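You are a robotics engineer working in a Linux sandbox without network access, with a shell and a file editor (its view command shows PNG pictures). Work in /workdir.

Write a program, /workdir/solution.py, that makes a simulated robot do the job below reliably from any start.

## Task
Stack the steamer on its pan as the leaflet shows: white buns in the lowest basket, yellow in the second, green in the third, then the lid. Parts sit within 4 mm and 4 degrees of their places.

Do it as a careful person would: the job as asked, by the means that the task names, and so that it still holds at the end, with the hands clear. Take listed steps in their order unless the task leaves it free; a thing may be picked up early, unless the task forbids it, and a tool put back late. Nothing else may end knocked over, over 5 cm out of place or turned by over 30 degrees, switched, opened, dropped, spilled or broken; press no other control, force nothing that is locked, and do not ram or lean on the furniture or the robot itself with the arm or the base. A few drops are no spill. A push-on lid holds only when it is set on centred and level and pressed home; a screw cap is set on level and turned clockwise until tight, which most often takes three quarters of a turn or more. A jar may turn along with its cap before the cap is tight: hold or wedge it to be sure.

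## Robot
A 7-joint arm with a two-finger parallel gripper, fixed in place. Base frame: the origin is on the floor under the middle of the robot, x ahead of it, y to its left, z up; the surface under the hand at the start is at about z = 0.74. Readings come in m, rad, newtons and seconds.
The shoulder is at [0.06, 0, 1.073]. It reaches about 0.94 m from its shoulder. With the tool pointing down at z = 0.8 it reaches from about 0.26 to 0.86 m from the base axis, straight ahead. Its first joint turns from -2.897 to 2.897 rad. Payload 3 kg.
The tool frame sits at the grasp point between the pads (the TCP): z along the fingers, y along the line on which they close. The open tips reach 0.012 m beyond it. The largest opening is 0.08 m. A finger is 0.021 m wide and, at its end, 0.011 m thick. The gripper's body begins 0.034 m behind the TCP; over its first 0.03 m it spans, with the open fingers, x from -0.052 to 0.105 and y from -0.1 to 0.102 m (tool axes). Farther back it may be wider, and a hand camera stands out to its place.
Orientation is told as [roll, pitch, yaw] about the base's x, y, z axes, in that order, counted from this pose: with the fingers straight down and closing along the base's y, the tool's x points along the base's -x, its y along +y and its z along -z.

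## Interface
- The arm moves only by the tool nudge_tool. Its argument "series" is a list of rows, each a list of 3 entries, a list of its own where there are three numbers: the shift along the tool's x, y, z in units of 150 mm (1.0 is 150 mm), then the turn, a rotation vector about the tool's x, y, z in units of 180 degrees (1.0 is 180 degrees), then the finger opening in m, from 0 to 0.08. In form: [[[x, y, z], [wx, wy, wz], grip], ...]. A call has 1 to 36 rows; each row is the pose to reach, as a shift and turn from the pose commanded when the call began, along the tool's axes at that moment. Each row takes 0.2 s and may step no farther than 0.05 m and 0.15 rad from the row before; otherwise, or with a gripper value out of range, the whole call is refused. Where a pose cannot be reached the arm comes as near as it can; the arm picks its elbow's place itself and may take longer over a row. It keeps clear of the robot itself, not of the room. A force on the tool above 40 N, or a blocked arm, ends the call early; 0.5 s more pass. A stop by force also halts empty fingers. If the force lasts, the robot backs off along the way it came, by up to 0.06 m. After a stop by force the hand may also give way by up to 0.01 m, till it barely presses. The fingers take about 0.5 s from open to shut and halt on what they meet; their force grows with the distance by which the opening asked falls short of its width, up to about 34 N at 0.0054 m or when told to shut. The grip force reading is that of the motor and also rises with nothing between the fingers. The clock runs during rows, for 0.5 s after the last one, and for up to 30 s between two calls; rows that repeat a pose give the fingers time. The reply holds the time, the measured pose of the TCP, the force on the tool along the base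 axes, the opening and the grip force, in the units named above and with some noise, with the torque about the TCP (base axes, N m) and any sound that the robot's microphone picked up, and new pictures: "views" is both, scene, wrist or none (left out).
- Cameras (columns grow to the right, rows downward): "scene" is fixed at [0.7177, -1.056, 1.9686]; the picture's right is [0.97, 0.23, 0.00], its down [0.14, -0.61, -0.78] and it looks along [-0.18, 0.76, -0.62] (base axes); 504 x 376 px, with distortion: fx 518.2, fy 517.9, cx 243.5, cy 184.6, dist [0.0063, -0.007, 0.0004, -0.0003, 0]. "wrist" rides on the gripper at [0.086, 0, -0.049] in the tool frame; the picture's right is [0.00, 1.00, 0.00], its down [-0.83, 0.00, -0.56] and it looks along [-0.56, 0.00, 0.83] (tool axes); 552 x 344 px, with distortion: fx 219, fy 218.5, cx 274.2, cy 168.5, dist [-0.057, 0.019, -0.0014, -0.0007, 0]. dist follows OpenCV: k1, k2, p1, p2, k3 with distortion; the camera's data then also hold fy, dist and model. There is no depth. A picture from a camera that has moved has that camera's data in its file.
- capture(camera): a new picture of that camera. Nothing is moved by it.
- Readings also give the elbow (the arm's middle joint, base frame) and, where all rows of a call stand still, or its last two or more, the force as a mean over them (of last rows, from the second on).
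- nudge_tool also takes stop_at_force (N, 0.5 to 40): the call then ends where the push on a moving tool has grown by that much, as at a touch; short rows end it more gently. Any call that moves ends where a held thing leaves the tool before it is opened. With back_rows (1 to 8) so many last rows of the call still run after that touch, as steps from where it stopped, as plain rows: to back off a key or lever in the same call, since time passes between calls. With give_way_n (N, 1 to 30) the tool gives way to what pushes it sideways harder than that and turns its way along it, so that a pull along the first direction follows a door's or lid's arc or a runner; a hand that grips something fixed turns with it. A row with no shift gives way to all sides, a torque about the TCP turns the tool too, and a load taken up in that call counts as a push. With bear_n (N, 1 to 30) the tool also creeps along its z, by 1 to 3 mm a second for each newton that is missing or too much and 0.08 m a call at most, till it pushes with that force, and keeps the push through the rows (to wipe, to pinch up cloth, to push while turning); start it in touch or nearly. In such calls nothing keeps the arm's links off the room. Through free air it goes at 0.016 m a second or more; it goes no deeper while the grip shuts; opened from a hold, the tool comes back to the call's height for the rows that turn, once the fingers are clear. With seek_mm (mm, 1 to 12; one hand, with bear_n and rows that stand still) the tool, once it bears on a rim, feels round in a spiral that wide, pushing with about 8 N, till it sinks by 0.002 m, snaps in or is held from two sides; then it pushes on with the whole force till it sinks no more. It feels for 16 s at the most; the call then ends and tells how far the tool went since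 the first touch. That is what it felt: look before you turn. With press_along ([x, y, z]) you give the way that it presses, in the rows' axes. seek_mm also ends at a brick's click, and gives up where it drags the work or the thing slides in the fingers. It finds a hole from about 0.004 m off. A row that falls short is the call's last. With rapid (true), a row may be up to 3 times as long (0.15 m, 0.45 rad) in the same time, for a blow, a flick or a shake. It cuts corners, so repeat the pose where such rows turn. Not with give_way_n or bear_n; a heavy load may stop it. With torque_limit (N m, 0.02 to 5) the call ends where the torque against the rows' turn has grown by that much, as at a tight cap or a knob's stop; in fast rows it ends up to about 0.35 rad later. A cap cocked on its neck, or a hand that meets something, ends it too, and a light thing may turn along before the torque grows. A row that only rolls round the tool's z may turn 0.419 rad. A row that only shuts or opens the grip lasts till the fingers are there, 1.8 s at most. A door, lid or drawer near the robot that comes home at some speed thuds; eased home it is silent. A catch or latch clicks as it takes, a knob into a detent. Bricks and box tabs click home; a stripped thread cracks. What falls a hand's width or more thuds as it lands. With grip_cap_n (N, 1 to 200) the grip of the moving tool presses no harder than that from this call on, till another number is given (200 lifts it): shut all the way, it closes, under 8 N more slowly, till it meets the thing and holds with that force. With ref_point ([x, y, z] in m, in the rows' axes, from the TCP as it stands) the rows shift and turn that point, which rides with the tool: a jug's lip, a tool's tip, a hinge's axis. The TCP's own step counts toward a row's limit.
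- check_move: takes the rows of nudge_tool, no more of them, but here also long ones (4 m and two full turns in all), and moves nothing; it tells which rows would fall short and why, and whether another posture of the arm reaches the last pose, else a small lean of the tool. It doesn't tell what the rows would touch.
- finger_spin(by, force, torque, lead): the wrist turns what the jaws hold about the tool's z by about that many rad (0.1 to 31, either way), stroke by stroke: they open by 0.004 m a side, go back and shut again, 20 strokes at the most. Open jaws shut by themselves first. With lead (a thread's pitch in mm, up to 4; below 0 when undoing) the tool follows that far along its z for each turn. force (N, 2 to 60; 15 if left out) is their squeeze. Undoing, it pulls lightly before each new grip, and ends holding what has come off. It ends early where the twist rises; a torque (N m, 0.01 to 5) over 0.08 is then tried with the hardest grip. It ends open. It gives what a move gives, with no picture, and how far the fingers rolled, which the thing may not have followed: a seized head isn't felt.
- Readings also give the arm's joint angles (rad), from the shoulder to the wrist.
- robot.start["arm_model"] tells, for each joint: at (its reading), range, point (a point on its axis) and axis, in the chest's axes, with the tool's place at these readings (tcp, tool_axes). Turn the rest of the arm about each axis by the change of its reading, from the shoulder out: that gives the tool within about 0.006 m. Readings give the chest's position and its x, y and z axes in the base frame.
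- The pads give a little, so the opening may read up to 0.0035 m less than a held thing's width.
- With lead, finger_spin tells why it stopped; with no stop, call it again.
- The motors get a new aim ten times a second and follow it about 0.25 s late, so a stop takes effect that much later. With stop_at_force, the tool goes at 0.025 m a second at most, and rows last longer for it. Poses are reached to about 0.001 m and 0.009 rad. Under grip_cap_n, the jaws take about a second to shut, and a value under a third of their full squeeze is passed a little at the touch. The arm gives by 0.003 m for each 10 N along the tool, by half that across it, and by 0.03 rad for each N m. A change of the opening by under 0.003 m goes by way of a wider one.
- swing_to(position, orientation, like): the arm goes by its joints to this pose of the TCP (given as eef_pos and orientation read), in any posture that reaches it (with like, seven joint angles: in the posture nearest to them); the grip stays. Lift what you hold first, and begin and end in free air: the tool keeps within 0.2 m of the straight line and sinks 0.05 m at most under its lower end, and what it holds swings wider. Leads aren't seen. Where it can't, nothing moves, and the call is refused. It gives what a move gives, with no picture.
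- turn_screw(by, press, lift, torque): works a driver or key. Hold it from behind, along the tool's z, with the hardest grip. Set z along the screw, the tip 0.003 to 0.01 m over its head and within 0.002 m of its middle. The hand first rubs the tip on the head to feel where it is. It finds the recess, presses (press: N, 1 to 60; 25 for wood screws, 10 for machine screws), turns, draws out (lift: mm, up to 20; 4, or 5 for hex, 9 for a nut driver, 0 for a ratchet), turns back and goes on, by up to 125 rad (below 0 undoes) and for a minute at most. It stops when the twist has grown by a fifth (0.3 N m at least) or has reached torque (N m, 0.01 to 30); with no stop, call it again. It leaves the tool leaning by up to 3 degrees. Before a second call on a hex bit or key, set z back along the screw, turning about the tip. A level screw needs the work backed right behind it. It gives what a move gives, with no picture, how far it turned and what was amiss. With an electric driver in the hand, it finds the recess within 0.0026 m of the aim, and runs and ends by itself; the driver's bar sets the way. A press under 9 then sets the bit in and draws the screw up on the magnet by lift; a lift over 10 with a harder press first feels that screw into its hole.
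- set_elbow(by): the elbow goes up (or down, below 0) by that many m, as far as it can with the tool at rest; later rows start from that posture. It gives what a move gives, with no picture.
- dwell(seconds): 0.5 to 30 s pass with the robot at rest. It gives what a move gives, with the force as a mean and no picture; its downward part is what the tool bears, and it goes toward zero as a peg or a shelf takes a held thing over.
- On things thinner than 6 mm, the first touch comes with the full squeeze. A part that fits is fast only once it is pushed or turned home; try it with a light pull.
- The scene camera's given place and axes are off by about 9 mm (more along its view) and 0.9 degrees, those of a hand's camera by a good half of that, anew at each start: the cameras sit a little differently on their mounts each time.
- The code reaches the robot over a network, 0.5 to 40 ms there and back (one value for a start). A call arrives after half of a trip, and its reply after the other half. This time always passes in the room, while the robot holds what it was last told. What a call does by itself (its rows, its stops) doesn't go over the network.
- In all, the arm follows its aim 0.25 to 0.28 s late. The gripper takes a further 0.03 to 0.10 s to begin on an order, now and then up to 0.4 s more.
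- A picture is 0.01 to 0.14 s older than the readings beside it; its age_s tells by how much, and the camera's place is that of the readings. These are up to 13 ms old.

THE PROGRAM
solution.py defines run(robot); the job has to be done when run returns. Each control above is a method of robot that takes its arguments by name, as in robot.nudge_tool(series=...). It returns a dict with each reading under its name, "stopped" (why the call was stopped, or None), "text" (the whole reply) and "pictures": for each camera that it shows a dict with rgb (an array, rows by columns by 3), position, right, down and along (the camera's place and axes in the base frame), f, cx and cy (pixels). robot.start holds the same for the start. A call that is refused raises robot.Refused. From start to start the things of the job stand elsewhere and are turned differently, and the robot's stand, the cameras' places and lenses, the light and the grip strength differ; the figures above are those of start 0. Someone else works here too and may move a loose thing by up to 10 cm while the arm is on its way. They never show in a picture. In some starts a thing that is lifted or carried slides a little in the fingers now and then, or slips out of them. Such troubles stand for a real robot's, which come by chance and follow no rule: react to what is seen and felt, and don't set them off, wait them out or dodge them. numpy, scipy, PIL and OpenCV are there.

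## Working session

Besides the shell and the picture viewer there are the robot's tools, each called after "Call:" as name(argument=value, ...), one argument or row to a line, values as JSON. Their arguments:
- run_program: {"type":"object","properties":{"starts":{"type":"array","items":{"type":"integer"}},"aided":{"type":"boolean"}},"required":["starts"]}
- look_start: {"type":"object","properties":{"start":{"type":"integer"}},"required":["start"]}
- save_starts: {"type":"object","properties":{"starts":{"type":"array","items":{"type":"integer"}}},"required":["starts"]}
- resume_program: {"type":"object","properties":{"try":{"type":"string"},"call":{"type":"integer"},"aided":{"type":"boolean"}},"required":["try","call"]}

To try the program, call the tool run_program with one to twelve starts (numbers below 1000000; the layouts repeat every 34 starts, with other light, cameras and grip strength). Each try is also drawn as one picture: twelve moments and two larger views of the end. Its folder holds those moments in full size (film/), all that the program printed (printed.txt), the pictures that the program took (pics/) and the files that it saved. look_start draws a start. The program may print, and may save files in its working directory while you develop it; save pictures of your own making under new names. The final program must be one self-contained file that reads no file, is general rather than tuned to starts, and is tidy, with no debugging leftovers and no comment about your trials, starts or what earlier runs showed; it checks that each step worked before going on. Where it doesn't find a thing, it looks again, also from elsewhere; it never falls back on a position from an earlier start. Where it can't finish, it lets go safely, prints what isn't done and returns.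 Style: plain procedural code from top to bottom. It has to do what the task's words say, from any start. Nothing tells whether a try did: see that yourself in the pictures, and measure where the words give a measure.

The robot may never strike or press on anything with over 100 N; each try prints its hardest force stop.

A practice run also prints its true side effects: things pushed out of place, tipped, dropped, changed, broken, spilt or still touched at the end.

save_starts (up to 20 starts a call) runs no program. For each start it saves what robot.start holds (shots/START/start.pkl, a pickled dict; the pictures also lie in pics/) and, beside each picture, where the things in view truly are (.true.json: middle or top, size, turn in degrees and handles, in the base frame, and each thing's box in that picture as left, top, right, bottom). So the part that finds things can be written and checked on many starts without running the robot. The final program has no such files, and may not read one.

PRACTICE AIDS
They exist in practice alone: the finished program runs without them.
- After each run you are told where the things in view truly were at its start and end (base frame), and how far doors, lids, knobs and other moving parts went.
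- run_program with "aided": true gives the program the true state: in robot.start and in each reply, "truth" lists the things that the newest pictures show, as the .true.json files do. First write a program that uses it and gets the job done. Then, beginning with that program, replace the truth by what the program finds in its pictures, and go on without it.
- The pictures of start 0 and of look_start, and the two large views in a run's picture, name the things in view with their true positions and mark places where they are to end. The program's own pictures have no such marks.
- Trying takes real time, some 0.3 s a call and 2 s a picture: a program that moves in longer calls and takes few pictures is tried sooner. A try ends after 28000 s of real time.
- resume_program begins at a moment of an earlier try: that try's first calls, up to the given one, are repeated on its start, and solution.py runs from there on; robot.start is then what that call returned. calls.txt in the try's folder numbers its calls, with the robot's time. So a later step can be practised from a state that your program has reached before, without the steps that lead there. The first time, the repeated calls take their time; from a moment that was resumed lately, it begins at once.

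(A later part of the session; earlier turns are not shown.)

```bash
cd /workdir && cat src/c_measure.py src/e_survey.py
```

```text
# ---------------------------------------------------------------- measuring from close by

def moved_by(place, axes, change):
    """A pose after a shift and a turn (six numbers, base axes)."""
    return place + change[:3], turn(change[3:]) @ axes


def find_holes(view, place, axes):
    """Pixels of the dark holes in a liner that lies about at this basket pose."""
    step = 0.0005
    grid = plane_grid(place + LINER_H * axes[:, 2], 0.085, step, axes)
    light, yellow, free = flatten(view, grid, "light", "yellow", "free")
    paper = blur(light - 0.5 * yellow, 2.8)
    dark = blur(paper, 6.5) - paper
    holes = []
    for row, column in peaks(dark * ndimage.minimum_filter(free, 17), 0.03, 13):
        around = np.array([column, row]) + circle(0.006 / step, 0, 16)[:, :2]
        if around.min() < 0 or around.max() > len(grid) - 1:
            continue
        ring = sample(paper, around)
        if ring.min() - paper[row, column] < max(0.06, 0.8 * np.ptp(ring)) or sample(yellow, around).mean() > 0.4:
            continue
        point = grid[row, column].copy()
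        for axis, (a, b, c) in enumerate((dark[row, column - 1:column + 2], dark[row - 1:row + 2, column])):
            point += axes[:, axis] * step * (a - c) / (2 * (a - 2 * b + c))
        holes.append(point)
    return project(view, np.array(holes).reshape(-1, 3))


def on_liner(view, pixels, place, axes):
    """Where the pixels' rays meet the liner, in the basket's own x and y."""
    eye, camera_axes = camera(view)
    flat = cv2.undistortPointsIter(pixels.reshape(-1, 1, 2), view["lens"], view["dist"], None, None, (3, 20, 1e-8))
    rays = np.c_[flat.reshape(-1, 2), np.ones(len(pixels))] @ camera_axes.T @ axes
    start = (eye - place) @ axes
    return (start + rays * (LINER_H - start[2]) / rays[:, 2:])[:, :2]


def pair_holes(view, pixels, place, axes, within):
    """The liner's holes that were seen, and their pixels."""
    gaps = np.linalg.norm(on_liner(view, pixels, place, axes)[:, None] - LINER_HOLES[:, :2], axis=2)
    close = gaps.min(axis=1) < within
    return LINER_HOLES[gaps.argmin(axis=1)[close]], pixels[close]


def fit_liner(view, pixels, place, axes):
    """Refine a basket's pose on the holes seen: (holes that fit, place, axes)."""
    for within in (0.005, 0.003, 0.0015):
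        holes, seen = pair_holes(view, pixels, place, axes, within)
        if len(holes) < 7:
            return 0, place, axes

        def errors(change):
            p, R = moved_by(place, axes, change)
            return np.r_[(project(view, p + holes @ R.T) - seen).ravel(), change[3:]]

        change = least_squares(errors, np.zeros(6), loss="soft_l1", f_scale=0.5, x_scale=0.01, max_nfev=25).x
        place, axes = moved_by(place, axes, change)
    return len(pair_holes(view, pixels, place, axes, 0.0006)[0]), place, axes


def measure_basket(view, guesses, least=14):
    """A basket's full pose from its liner, starting from the nearest of some guessed poses."""
    shifts = np.array(list(itertools.product(np.arange(-4, 5) * 0.003, repeat=2)))
    best = (0, None, None)
    for place, axes in guesses:
        pixels = find_holes(view, place, axes)
        if len(pixels) < least:
            continue
        points = on_liner(view, pixels, place, axes)[None] - shifts[:, None]
        tries = []
        for yaw in np.radians(np.arange(-30, 30, 5)):
            gaps = np.linalg.norm(points[:, :, None] - (LINER_HOLES @ turn_z(yaw).T)[:, :2], axis=3).min(axis=2)
            score = np.exp(-0.5 * (gaps / 0.0025) ** 2).sum(axis=1)
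            tries += [(score[i], yaw, i) for i in np.argsort(-score)[:2]]
        for _, yaw, i in sorted(tries, reverse=True)[:4]:
            fit = fit_liner(view, pixels, place + axes[:, :2] @ shifts[i], axes @ turn_z(yaw))
            best = max(best, fit, key=lambda result: result[0])
        if best[0] >= max(least, 0.8 * len(pixels)):
            break
    if best[0] < least:
        return None
    count, place, axes = fit_liner(view, find_holes(view, *best[1:]), *best[1:])
    return (place, axes) if count >= least else None


def read_stitches(view, place, axes):
    """The liner repeats every 60 degrees; pick the turn that puts the stitches on the axes."""
    eye = camera(view)[0]
    darkness = np.zeros(3)
    for sixth, quarter in itertools.product(range(3), range(4)):
        angle = sixth * np.pi / 3 + quarter * np.pi / 2
        across = np.radians(np.arange(-10, 10.1, 0.5))
        collar = RIM_R * heading(angle + across)[:, None] + np.linspace(0.038, 0.048, 5)[:, None] * UP
        points = place + collar @ axes.T
        pixels = project(view, points)
        if unit(eye - points[20, 2]) @ axes @ heading(angle) > 0.2 and sample(view["free"], pixels).min() > 0.5:
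            light = sample(view["light"], pixels).mean(axis=1)
            darkness[sixth] = max(darkness[sixth], min(light[:8].mean(), light[-8:].mean()) - light[14:27].mean())
    return axes @ turn_z(darkness.argmax() * np.pi / 3) if darkness.max() > 0.04 else None


def surface(kind):
    return np.concatenate([circle(radius, height) for radius, height in PROFILES[kind]])


def edge_profiles(view, shape, place, axes, weights, offsets):
    """Along a shape's outline: its points, their normals in the picture, and the edge strength across."""
    normals = circle(1, 0, 72)[:, :2]
    pixels = project(view, place + shape @ axes.T)
    outmost = (pixels @ normals.T).argmax(axis=0)
    across = pixels[outmost][:, None] + offsets[:, None] * normals[:, None]
    beside = np.array([-1.5, 0, 1.5])[:, None, None, None] * (normals[:, None, ::-1] * [1, -1])
    strength = 0
    for channel, weight, signed in weights:
        values = sample(view[channel], across + beside).mean(axis=0)
        drop = -weight * ndimage.gaussian_filter1d(values, 3, axis=1, order=1, mode="nearest") * 4
        strength = strength + (drop if signed else np.abs(drop))
    free = sample(view["free"], across) > 0.99
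    usable = free[:, len(offsets) // 2]
    strength = strength * ndimage.minimum_filter1d(free, 9, axis=1)
    return shape[outmost][usable], normals[usable], strength[usable], pixels[outmost][usable]


def fit_outline(views, shapes, place, axes, weights, freedoms, reach):
    """Fit outlines to the edges in the views: (place, axes, share of the outline that fits).

    The freedoms are rows of six numbers; the first two are searched as far as reach.
    """
    freedoms = np.array(freedoms, float)
    ticks = np.arange(-reach, reach + 1e-9, 0.001)
    tries = np.array(list(itertools.product(ticks, ticks)))
    score = np.zeros(len(tries))
    for view, shape in itertools.product(views, shapes):
        scale = view["lens"][0, 0] / np.linalg.norm(place - camera(view)[0])
        half = int(8 * (reach * scale + 2))
        offsets = np.arange(-half, half + 1) / 4
        points, normals, strength, pixels = edge_profiles(view, shape, place, axes, weights, offsets)
        rates = [((project(view, place + 0.001 * way[:3] + points @ axes.T) - pixels) * normals).sum(axis=1) / 0.001
                 for way in freedoms[:2]]
        columns = np.clip(np.round(4 * tries @ np.array(rates)).astype(int) + half, 0, 2 * half)
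        score += np.tanh(strength / 0.12)[np.arange(len(points)), columns].sum(axis=1)
    place = place + tries[score.argmax()] @ freedoms[:2, :3]

    share = 0.0
    for half in (12, 8, 6):
        offsets = np.arange(-half - 12, half + 13) / 4
        edges, rays = [], 0
        for view, shape in itertools.product(views, shapes):
            points, normals, strength, pixels = edge_profiles(view, shape, place, axes, weights, offsets)
            strength = strength[:, 12:-12]
            top = strength.argmax(axis=1)
            clear = (top > 0) & (top < 2 * half) & (strength.max(axis=1) > 0.012)
            aim = (pixels * normals).sum(axis=1) + (top - half) / 4
            edges.append((view, points[clear], normals[clear], aim[clear]))
            rays += len(points)
        if sum(len(edge[1]) for edge in edges) < 12:
            return place, axes, 0.0

        def errors(amounts):
            p, R = moved_by(place, axes, amounts @ freedoms)
            misses = [(project(v, p + points @ R.T) * normals).sum(axis=1) - aim for v, points, normals, aim in edges]
            return np.concatenate(misses + [amounts @ freedoms * [100, 100, 100, 5, 5, 5]])

        fit = least_squares(errors, np.zeros(len(freedoms)), loss="cauchy", f_scale=0.5, x_scale=0.01, max_nfev=25)
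        place, axes = moved_by(place, axes, fit.x @ freedoms)
        share = np.sum(np.abs(fit.fun[:-6]) < 1.0) / rays
    return place, axes, share


def bun_edges(colour, on_paper):
    if colour != "white":
        return [("yellow", 1.0, True)]
    return [("light", 2.0, False), ("yellow", 2.0, False)] if on_paper else [("light", 1.0, True)]


def measure_bun(views, colour, place, freedoms, reach, on_paper=False, axes=np.eye(3)):
    """The place of a bun's underside, or None if no such bun is near."""
    place, _, share = fit_outline(views, [surface("bun")], place, axes, bun_edges(colour, on_paper), freedoms, reach)
    middle = project(views[-1], place + circle(0.011, BUN_H / 2, 16) @ axes.T)
    view_log.append(round(float(share), 2))
    return place if share > 0.5 and bun_colour(views[-1], middle) == colour else None


def measure_pan(view, place, reach):
    """The pan's place from its rim, or None."""
    rims = [circle(RIM_R, PAN_H, 144), circle(0.0775, PAN_H, 144)]
    place, _, share = fit_outline([view], rims, place, np.eye(3), [("light", 1.0, False)], np.eye(6)[:2], reach)
    log("pan", place, share)
    return place if share > 0.4 else None


def read_handles(view, place):
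    """The pan's axes, with x along its handles and away from the robot."""
    bar = np.array([[HANDLE_R, y, HANDLE_H] for y in np.linspace(-0.016, 0.016, 7)])
    legs = np.array([[x, side * 0.025, HANDLE_H] for x in (0.092, 0.094, 0.096) for side in (-1, 1)])
    points = np.r_[bar, legs]
    across = np.r_[np.tile([0.007, 0, 0], (len(bar), 1)), np.tile([0, 0.007, 0], (len(legs), 1))]
    yaws = np.radians(np.arange(0, 360, 0.5))
    turns = Rotation.from_rotvec(yaws[:, None] * UP).as_matrix().transpose(0, 2, 1)
    light = [sample(view["light"], project(view, place + (points + k * across) @ turns)) for k in (-1, 0, 1)]
    darkness = np.clip(np.minimum(light[0], light[2]) - light[1], -0.3, 1).mean(axis=1)
    darkness = ndimage.gaussian_filter1d(darkness[:360] + darkness[360:], 2, mode="wrap")
    yaw = yaws[darkness.argmax()]
    log("handles", np.degrees(yaw), darkness.max())
    return turn_z(yaw if heading(yaw) @ place > 0 else yaw + np.pi) if darkness.max() > 0.15 else None


def measure_lid(view, place, axes, freedoms, reach):
    """The lid's pose from its outline, turned as its weave runs, or None."""
    place, axes, share = fit_outline([view], [surface("lid")], place, axes, [("yellow", 1.0, True)], freedoms, reach)
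    log("lid", place, np.degrees(tilt_of(axes)), share)
    return (place, read_weave(view, place, axes)) if share > 0.55 else None


def read_weave(view, place, axes):
    """The lid's axes, turned by up to 45 degrees so that they run along its weave."""
    step = 0.0005
    grid = plane_grid(place + LID_H * axes[:, 2], 0.065, step, axes)
    light, free = flatten(view, grid, "light", "free")
    local = (grid - place) @ axes
    radius = np.hypot(local[..., 0], local[..., 1])
    woven = (radius > 0.028) & (radius < 0.062) & (ndimage.minimum_filter(free, 9) > 0.5)
    detail = np.clip(blur(light, 1) - blur(light, 5), -0.08, 0.08)[woven]

    def stripes(angle):
        bins = np.round(local[woven] @ heading(angle) / (2 * step)).astype(int) + 80
        return np.sum(np.bincount(bins, detail) ** 2 / (np.bincount(bins) + 20))

    yaws = np.radians(np.arange(-44.75, 45, 0.5))
    return axes @ turn_z(max(yaws, key=lambda yaw: stripes(yaw) + stripes(yaw + np.pi / 2)))


# ---------------------------------------------------------------- the survey

def view_from(azimuth, radius):
    """A picture from high above, with the stack masked."""
    axes = tool_axes(azimuth, 0.33)
    place = arm["shoulder"] * [1, 1, 0] + radius * heading(azimuth) + (world["table"] + 0.43) * UP
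    travel(pull_in_reach(place, axes), axes)
    view = photo()
    if world["stack"]:
        outline = np.r_[world["pan"]["p"] + circle(RIM_R, 0), world["stack"][-1]["p"] + circle(RIM_R + 0.003, BASKET_H)]
        cv2.fillConvexPoly(view["free"], cv2.convexHull(np.round(project(view, outline)).astype(np.int32)), 0)
    return view


def sweep(offset):
    """Pictures of the whole work place, which lies round the pan."""
    if world["pan"] is None:
        first = azimuth_of(arm["p"])
        for azimuth in np.clip(first + offset + np.radians([0, -40, 40, -80, 80, -120, 120]), -2.2, 2.2):
            pans = [place for kind, place, score in spot_things(view_from(azimuth, 0.49), world["table"])
                    if kind == "pan" and score > 0.58]
            if pans:
                world["pan"] = {"kind": "pan", "p": pans[0]}
                break
        else:
            raise Trouble("the pan is not in sight")
    middle = azimuth_of(world["pan"]["p"]) + offset
    return [view_from(middle + np.radians(angle), radius) for angle, radius in
            ((-36, 0.49), (0, 0.49), (36, 0.49), (45, 0.66), (15, 0.66), (-15, 0.66), (-45, 0.66))]


def gather(views, within):
    """Sightings that agree from view to view, the surest first."""
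    sightings = [(score, kind, place, unit(camera(view)[0] - place)[2] ** 8)
                 for view in views for kind, place, score in spot_things(view, world["table"])]
    groups = []
    for score, kind, place, weight in sorted(sightings, key=lambda sighting: -sighting[0] * sighting[3]):
        reach = within if kind in COLOURS else 2 * within
        group = next((g for g in groups if g["kind"] == kind and apart(g["p"], place) < reach), None)
        if group is None:
            groups.append({"kind": kind, "p": place, "R": np.eye(3), "weight": weight, "scores": [score]})
        else:
            group["weight"] += weight
            group["p"] = group["p"] + (place - group["p"]) * weight / group["weight"]
            group["scores"].append(score)
    for group in groups:
        doubts = sum(kind == group["kind"] and apart(place, group["p"]) < 0.02 for kind, place in world["missed"])
        group["score"] = sum(sorted(group["scores"])[-3:]) / 3 * 0.6 ** doubts
    return sorted(groups, key=lambda group: -group["score"])


def support_at(place):
    """Height of what a bun at this place would rest on."""
    for thing in world["loose"] + world["stack"][-1:]:
        if thing["kind"] in ("basket", "lid") and apart(thing["p"], place) < 0.065:
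            return thing["p"][2] + (LINER_H if thing["kind"] == "basket" else LID_H)
    tray = world["tray"]
    on_tray = tray and np.abs((place - tray["p"]) @ tray["R"]).max() < TRAY_HALF
    return world["table"] + (TRAY_FLOOR if on_tray else 0)


def still_needed(kind):
    if kind in COLOURS:
        return 3 - sum(bun["kind"] == kind for bun in world["laid"])
    return 3 - len(world["stack"]) if kind == "basket" else 1


def list_things(views, within=0.014):
    """Fill in the pan, tray, leaflet and the parts that are not yet stacked."""
    groups = gather(views, within)
    if not world["stack"]:
        pans = [group for group in groups if group["kind"] == "pan" and group["score"] > 0.3]
        world["pan"] = {"kind": "pan", "p": pans[0]["p"]} if pans else None
        if not pans:
            raise Trouble("the pan is not in sight")
    world["tray"] = find_tray(views) or world["tray"]
    world["leaflet"] = find_leaflet(views) or world["leaflet"]
    measured = [thing for thing in world["loose"] if thing.get("measured")]
    world["loose"] = [thing for thing in world["loose"] if in_stack(thing)]
    for kind in ("basket", "lid") + COLOURS[::-1]:
        fitting = [group for group in groups if group["kind"] == kind and is_plausible(group)]
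        world["loose"] += fitting[:max(still_needed(kind) - sum(thing["kind"] == kind for thing in world["loose"]), 0)]
    for thing in world["loose"]:
        for before in measured:
            if before["kind"] == thing["kind"] and apart(before["p"], thing["p"]) < 0.008:
                thing.update(before)
        if thing["kind"] in COLOURS:
            thing["p"][2] = support_at(thing["p"])
    if world["mount"].any() and not world["area"]:
        world["area"] = [thing["p"][:2] for thing in world["loose"] if thing["score"] > 0.45]
    log_world(groups)


def is_plausible(thing):
    """Whether a sighting lies within reach and isn't a patch of something else."""
    place, leaflet = thing["p"], world["leaflet"]
    if apart(place, arm["shoulder"]) > 0.98 or apart(place, world["pan"]["p"]) < RIM_R + 0.015 or thing["score"] < 0.15:
        return False
    if leaflet:
        behind, along, _ = (place - leaflet["p"]) @ leaflet["R"]
        if behind > -0.005 and abs(along) < LEAFLET_HALF + 0.3 * behind:
            return False
    if thing["kind"] in COLOURS and thing["score"] > 0.8:
        return True
    return all(apart(place, other["p"]) > (0.035 if other["kind"] in COLOURS else RIM_R) for other in world["loose"])


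def guesses_round(place, axes=np.eye(3)):
    """Poses to start a search from, the likeliest first."""
    return [(place + shift, axes) for shift in np.r_[np.zeros((1, 3)), circle(0.022, 0, 6)]]


def calibrate():
    """Measure how the camera sits on the hand, and the table's height, from views of one liner."""
    basket = min(loose("basket"), key=lambda thing: abs(apart(thing["p"], arm["shoulder"]) - 0.52)
                 + max(0.45 - apart(thing["p"], MAST), 0))
    place, axes, looks = basket["p"], basket["R"], []
    for roll, lean, distance in ((0, 0.4, 0.24), (-1.3, 0.65, 0.17), (0, -0.1, 0.17), (1.3, 0.1, 0.2), (2.6, 0.4, 0.16)):
        view = look_at(place + LINER_H * UP, distance, (lean, 0.3, 0.0), roll)
        pose = measure_basket(view, guesses_round(place, axes))
        if pose:
            looks.append((view, *pair_holes(view, find_holes(view, *pose), *pose, 0.001)))
            place, axes = np.r_[pose[0][:2], world["table"]], turn_z(yaw_of(pose[1]))

    def errors(x):
        misses = [project(view, x[6:9] + holes @ turn_z(x[9]).T, x[:6]) - seen for view, holes, seen in looks]
        return np.r_[np.concatenate(misses).ravel(), 30 * x[:6]]

    if len(looks) < 4:
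        world["missed"].append(("basket", basket["p"]))
        raise Trouble("the basket is not where it was")
    fit = least_squares(errors, np.r_[np.zeros(6), place, yaw_of(axes)], loss="soft_l1", f_scale=0.3, x_scale=0.01)
    log("calibration", len(looks), fit.x, fit.fun.std())
    if fit.fun.std() > 0.45:
        raise Trouble("the views of the basket disagree")
    world["mount"], world["table"] = fit.x[:6], float(fit.x[8])


def loose(kind):
    things = [thing for thing in world["loose"] if thing["kind"] == kind]
    if not things:
        raise Trouble(f"no {name_of(kind)} is in sight")
    return things


def survey(offset):
    if world["stack"]:
        inspect_buns()
    views = sweep(offset)
    if not world["mount"].any():
        list_things(views, within=0.022)
        calibrate()
    list_things(views)
```

```bash
cd /workdir && cat src/d_move.py
```

```text
# ---------------------------------------------------------------- the arm and what it could touch

def angle_about(axis, start, end):
    return np.arctan2((np.cross(start, end) * axis).sum(-1), (start * end).sum(-1))


def posture(places, axes):
    """Joint angles with the elbow up, and the span from shoulder to wrist, for arrays of tool poses."""
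    upper, lower = np.hypot(UPPER_ARM, ELBOW_KINK), np.hypot(FOREARM, ELBOW_KINK)
    fingers = axes[..., 2]
    flange = places - WRIST_BACK * fingers - arm["shoulder"]
    guide = unit(flange * [1, 1, 0])
    for _ in range(6):
        aside = unit((guide * fingers).sum(-1, keepdims=True) * fingers - guide)
        wrist = flange + WRIST_ASIDE * aside
        span, outward = np.linalg.norm(wrist, axis=-1), unit(wrist * [1, 1, 0])
        at_wrist = np.arccos(np.clip((span ** 2 + lower ** 2 - upper ** 2) / (2 * span * lower), -1, 1))
        slope = np.arcsin(wrist[:, 2] / span) - at_wrist - np.arctan(ELBOW_KINK / FOREARM)
        guide = unit(outward * np.maximum(np.cos(slope), 0.25)[:, None] + UP * np.sin(slope)[:, None])
    forearm = outward * np.cos(slope)[:, None] + UP * np.sin(slope)[:, None]
    at_shoulder = np.arccos(np.clip((span ** 2 + upper ** 2 - lower ** 2) / (2 * span * upper), -1, 1))
    forward = np.arccos(wrist[:, 2] / span) - at_shoulder - np.arctan(ELBOW_KINK / UPPER_ARM)
    hinge = np.cross(fingers, aside)
    joints = np.c_[np.arctan2(wrist[:, 1], wrist[:, 0]), forward, np.zeros(len(places)), np.pi / 2 - slope - forward,
                   angle_about(forearm, np.cross(UP, outward), hinge), angle_about(hinge, forearm, fingers),
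                   wrap(angle_about(fingers, aside, axes[..., 0]) + np.pi / 4) - np.pi / 4]
    return joints, span


def reachable(joints, span):
    from_mast = np.linalg.norm(limbs_at(joints)[2][..., :2] - MAST, axis=2) - FOREARM_BALLS[:, 3]
    in_range = (joints > JOINTS_MIN) & (joints < JOINTS_MAX)
    return (span > SPAN_MIN) & (span < SPAN_MAX) & in_range.all(axis=1) & (from_mast.min(axis=1) > MAST_R)


def avoid(joints):
    """Remember a posture that ended badly."""
    arm["failed"] = arm["failed"][-7:] + [joints]


def ill_luck(joints):
    """A cost for postures like those that ended badly."""
    return sum(2.5 * np.maximum(1 - np.abs(joints - failed).max(axis=1) / 0.5, 0) for failed in arm["failed"])


def limbs_at(joints):
    """The tool's places and axes, and the middles of the forearm's balls, at these joint angles."""
    upper = Rotation.from_euler("ZYZ", joints[:, :3]).as_matrix()
    bent = upper @ Rotation.from_euler("Y", joints[:, 3:4]).as_matrix()
    wrist = arm["shoulder"] + upper @ [ELBOW_KINK, 0, UPPER_ARM] + bent @ [-ELBOW_KINK, 0, FOREARM]
    forearm = bent @ Rotation.from_euler("Z", joints[:, 4:5]).as_matrix()
    hand = forearm @ Rotation.from_euler("Y", joints[:, 5:6]).as_matrix()
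    return (wrist + hand @ [-WRIST_ASIDE, 0, WRIST_BACK], hand @ Rotation.from_euler("Z", joints[:, 6:]).as_matrix(),
            wrist[:, None] + FOREARM_BALLS[:, :3] @ forearm.transpose(0, 2, 1))


def finger_points(openings):
    """Points on the tips and outer faces of the fingers at each opening, in the tool's axes."""
    profile = [(0, 0.012), (0.006, 0.012), (0.0117, 0.012), (0.0117, 0.004), (0.017, -0.004)]
    profile += [(0.022, z) for z in (-0.004, -0.014, -0.024)]
    return np.array([(x, side * (opening / 2 + y), z) for opening in openings for side in (-1, 1)
                     for y, z in profile for x in np.array([-1, 0, 1]) * (0.0095 if z > 0 else 0.0105)])


def load_balls():
    """Balls in the tool's axes that cover what the hand holds."""
    held = arm["held"]
    if held is None:
        return np.zeros((0, 4))
    if held["kind"] in COLOURS:
        points, radius = circle(0.012, 0.0125, 6), 0.0125
    else:
        points, radius = np.r_[circle(0.07, 0.01, 16), circle(0.04, 0.01, 8), circle(0.072, 0.03, 16)], 0.01
    return np.c_[held["p"] + points @ held["R"].T, np.full(len(points), radius)]


def rings_of(thing):
    """A thing as upright rings: (x, y, inner radius, outer radius, top)."""
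    x, y, z = thing["p"]
    if thing["kind"] in COLOURS:
        return [(x, y, -1, BUN_R, z + 0.022), (x, y, -1, 0.018, z + BUN_H)]
    if thing["kind"] == "lid":
        return [(x, y, -1, LID_R, z + LID_H), (x, y, -1, KNOB_R, z + KNOB_H)]
    if thing["kind"] == "basket":
        return [(x, y, -1, 0.075, z + LINER_H), (x, y, 0.068, RIM_R, z + BASKET_SEAT),
                (x, y, 0.0765, RIM_R, z + BASKET_H)]
    if "R" not in thing:
        return [(x, y, -1, HANDLE_R + 0.006, z + PAN_H)]
    handles = [thing["p"] + side * 0.085 * thing["R"][:, 0] for side in (-1, 1)]
    return [(x, y, -1, RIM_R, z + PAN_H)] + [(h[0], h[1], -1, 0.033, z + HANDLE_H + 0.005) for h in handles]


def without(things, *left_out):
    return [thing for thing in things if not any(thing is other for other in left_out)]


def obstacles(*left_out, levels=0):
    """Rings for all things but those left out; levels raises the stack to that many baskets."""
    things = without(world["loose"] + world["stack"] + world["laid"], *left_out)
    rings = [ring for thing in things for ring in rings_of(thing)]
    if world["pan"]:
        rings += rings_of(world["pan"])
        if levels > len(world["stack"]):
            x, y, z = world["pan"]["p"]
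            rings.append((x, y, -1, RIM_R, z + PAN_H + levels * BASKET_SEAT))
    return np.array(rings).reshape(-1, 5)


def outside(a, b):
    """Distance from a corner, given the distances from its two faces."""
    return np.where((a > 0) & (b > 0), np.hypot(a, b), np.maximum(a, b))


def gap_to(points, rings, within=0.12):
    """Distance of points from the rings, the tray and the leaflet; far rings are left out."""
    flat = points.reshape(-1, 3)
    low, high = flat.min(axis=0), flat.max(axis=0)
    off = np.linalg.norm(rings[:, :2] - np.clip(rings[:, :2], low[:2], high[:2]), axis=1)
    rings = rings[(off < rings[:, 3] + within) & (low[2] < rings[:, 4] + within)]
    radius = np.hypot(points[..., 0, None] - rings[:, 0], points[..., 1, None] - rings[:, 1])
    gap = outside(np.maximum(rings[:, 2] - radius, radius - rings[:, 3]), points[..., 2, None] - rings[:, 4])
    gap = gap.min(axis=-1, initial=within)
    if world["tray"]:
        local = (points - world["tray"]["p"]) @ world["tray"]["R"]
        beyond = np.abs(local[..., :2]).max(-1) - TRAY_HALF
        gap = np.minimum(gap, outside(np.abs(beyond + 0.004) - 0.006, local[..., 2] - TRAY_H))
        gap = np.minimum(gap, outside(beyond, local[..., 2] - TRAY_FLOOR))
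    if world["leaflet"]:
        x, y, z = np.moveaxis((points - world["leaflet"]["p"]) @ world["leaflet"]["R"], -1, 0)
        in_front = outside(z * np.sin(LEAFLET_LEAN) - x * np.cos(LEAFLET_LEAN), z - LEAFLET_H)
        gap = np.minimum(gap, outside(in_front, np.abs(y) - LEAFLET_HALF) - 0.004)
    return gap


def clearance(places, axes, joints, openings, rings, loaded=False):
    """The least gap round the fingers, hand and forearm at each pose."""
    balls = np.r_[HAND_BALLS, load_balls()] if loaded else HAND_BALLS
    fingers, corners, middles = (places[:, None] + points @ axes.transpose(0, 2, 1)
                                 for points in (finger_points(openings), HAND_CORNERS, balls[:, :3]))
    lowest = np.c_[corners[..., 2], middles[:, :len(HAND_BALLS), 2] - HAND_BALLS[:, 3]]
    return np.c_[gap_to(fingers, rings, within=0.03),
                 gap_to(corners, rings * [1, 1, 0, 1, 1] - [0, 0, 1, 0, 0], within=0.03),
                 gap_to(middles, rings, within=0.09) - balls[:, 3],
                 gap_to(limbs_at(joints)[2], rings) - FOREARM_BALLS[:, 3],
                 lowest - world["table"]].min(axis=1)


def pull_in_reach(place, axes, margin=0.015):
    """The place, shifted towards or away from the shoulder until the arm reaches it with ease."""
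    outward = unit((place - arm["shoulder"]) * [1, 1, 0])
    for _ in range(3):
        span = posture(place[None], axes[None])[1][0]
        place = place + outward * (np.clip(span, SPAN_MIN + margin, SPAN_MAX - margin) - span)
    return place


# ---------------------------------------------------------------- moving

def take_reading(reply):
    arm["t"] = reply["t"]  # dev
    arm["p"] = np.array(reply["eef_pos"], float)
    arm["R"] = Rotation.from_euler("xyz", reply["orientation"]).as_matrix() @ TOOL_DOWN
    arm["width"], arm["joints"] = reply["grip_width"], np.array(reply["joint angles"], float)


def command(control, aim, **arguments):
    """Carry out a move to the aimed pose and check that nothing fell. Returns why it stopped early, or None."""
    reply = control(**arguments)
    take_reading(reply)
    held, stopped = arm["held"], reply["stopped"]
    arm["aim"] = (arm["p"], arm["R"]) if stopped or np.linalg.norm(aim[0] - arm["p"]) > 0.005 else aim
    if stopped: log("stopped", stopped[:90], arm["p"], reply["contact_force"], arguments.get("stop_at_force"))
    if not stopped and np.linalg.norm(aim[0] - arm["p"]) > 0.003: log("SHORT", arm["p"] - aim[0], reply["text"][:200])
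    if held and (arm["width"] < 0.5 * held["width"] or "left the tool" in (stopped or "")):
        arm["held"] = None
        raise Trouble(f"the {name_of(held['kind'])} slipped out")
    return stopped


def photo():
    view = make_view(arm["robot"].capture(camera="wrist")["pictures"]["wrist"], arm["p"], arm["width"])
    arm["R"] = view["tool"]
    return view


def name_of(kind):
    return f"{kind} bun" if kind in COLOURS else kind


def glide(place, axes, step=0.025, force=None):
    """Move a short way in a straight line; with force, stop at a touch. Returns why it stopped, or None."""
    start, start_axes = arm["aim"]
    shift, spin = (place - start) @ start_axes, Rotation.from_matrix(start_axes.T @ axes).as_rotvec()
    count = min(int(max(np.linalg.norm(shift) / step, np.linalg.norm(spin) / 0.1)) + 1, 35)
    rows = [[(share * shift / 0.15).tolist(), (share * spin / np.pi).tolist(), arm["grip"]]
            for share in np.r_[np.arange(1, count + 1) / count, 1]]
    return command(arm["robot"].nudge_tool, (place, axes), series=rows, **({"stop_at_force": force} if force else {}))


def creep(place, axes, step, force):
    """A guarded move; a second, slow try tells a touch from a jolt. True if something is in the way."""
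    return bool(glide(place, axes, step, force) and glide(place, axes, 0.001, force))


def set_grip(opening, cap=None):
    arm["grip"] = float(opening)
    rows = [[[0, 0, 0], [0, 0, 0], arm["grip"]]] * 3
    command(arm["robot"].nudge_tool, arm["aim"], series=rows, **({"grip_cap_n": cap} if cap else {}))


def raised(place, axes, height, radii):
    """The place lifted to a height, its distance from the shoulder kept within the radii and within reach."""
    radius = np.clip(apart(place, arm["shoulder"]), *radii)
    return pull_in_reach(arm["shoulder"] * [1, 1, 0] + radius * heading(azimuth_of(place)) + height * UP, axes, 0.002)


def spare_room(corners):
    """By how much a way through these postures is wider than it has to be; near its ends less will do."""
    joints = np.concatenate([np.linspace(a, b, int(np.abs(b - a).max() / 0.04) + 2) for a, b in zip(corners, corners[1:])])
    places, axes, _ = limbs_at(joints)
    gaps = clearance(places, axes, joints, [arm["width"]], obstacles(), loaded=True)
    needed = np.full(len(gaps), 0.025)
    for end in (0, -1):
        needed = np.minimum(needed, gaps[end] - 0.002 + 0.15 * np.linalg.norm(places - places[end], axis=1))
    return (gaps - needed).min()


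def plan_path(place, axes):
    """The lowest clear way to a pose, as postures to swing through: up, across and down again."""
    goal = posture(place[None], axes[None])[0][0]
    lowest = max(arm["p"][2], place[2])
    best = (spare_room([arm["joints"], goal]), [goal])
    for height in np.arange(lowest, max(lowest + 0.01, world["table"] + 0.46), 0.04):
        for radii in ((0, 1), (0.42, 0.68), (0.5, 0.55)):
            if best[0] >= 0:
                return best[1]
            poses = [(raised(p, R, height, limits), R) for p, R, limits in
                     ((arm["p"], arm["R"], (0, 1)), (arm["p"], arm["R"], radii), (place, axes, radii), (place, axes, (0, 1)))]
            corners = [*posture(*map(np.array, zip(*poses)))[0], goal]
            best = max(best, (spare_room([arm["joints"]] + corners), corners), key=lambda option: option[0])
    log("path", best[0], arm["p"], place)
    if best[0] < -0.015:
        raise Trouble("there is no clear way")
    return best[1]


def swing(place, axes, joints):
    orientation = Rotation.from_matrix(axes @ TOOL_DOWN).as_euler("xyz")
    try:
        stopped = command(arm["robot"].swing_to, (place, axes), position=place.tolist(),
                          orientation=orientation.tolist(), like=joints.tolist())
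    except arm["robot"].Refused:
        stopped = "refused"
    if stopped:
        avoid(joints)
        raise Trouble("the arm was held up")


def travel(place, axes):
    """Go to a pose in free air and arrive with the elbow up."""
    corners = plan_path(place, axes)
    stops, last = [], arm["joints"]
    for corner in corners:
        if np.abs(corner - last).max() > 0.03:
            stops += list(np.linspace(last, corner, int(abs(corner[0] - last[0])) + 2)[1:])
            last = corner
    for joints in stops[:-1]:
        places, poses, _ = limbs_at(joints[None])
        swing(places[0], poses[0], joints)
    swing(place, axes, corners[-1])


def roll_needed(joints):
    """How far the wrist has to roll from where it is."""
    return np.abs(joints[:, 6] - arm["joints"][6])


def look_at(point, distance, leans, roll=None):
    """Picture of a point from the easiest free direction. The view is 25 degrees off the tool's axis."""
    axes = np.array([tool_axes(yaw, lean) for lean in leans for yaw in np.radians(np.arange(0, 360, 10))])
    sight = axes @ unit(CAMERA_ALONG + [0.19, 0, 0])
    eyes = point - distance * sight
    places = eyes - axes @ CAMERA_AT
    joints, span = posture(places, axes)
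    clear = clearance(places, axes, joints, [OPEN], obstacles(), loaded=True) > 0.02
    cost = np.repeat(np.arange(len(leans)), 36) * 1.5 + 15 * np.maximum(0.3 - span, 0) + ill_luck(joints)
    cost += roll_needed(joints) if roll is None else np.abs(joints[:, 6] + roll)
    cost += np.where(reachable(joints, span) & clear, 0, np.inf)
    if world["stack"] and apart(point, world["pan"]["p"]) > RIM_R:
        line = point - sight[:, None] * np.linspace(0.03, distance, 8)[:, None]
        top = world["stack"][-1]["p"]
        cost += 10 * (gap_to(line, np.array([[*top[:2], -1, RIM_R, top[2] + BASKET_H]])).min(axis=1) < 0)
    if not np.isfinite(cost.min()):
        raise Trouble("there is no place to look from")
    travel(places[cost.argmin()], axes[cost.argmin()])
    return photo()
```

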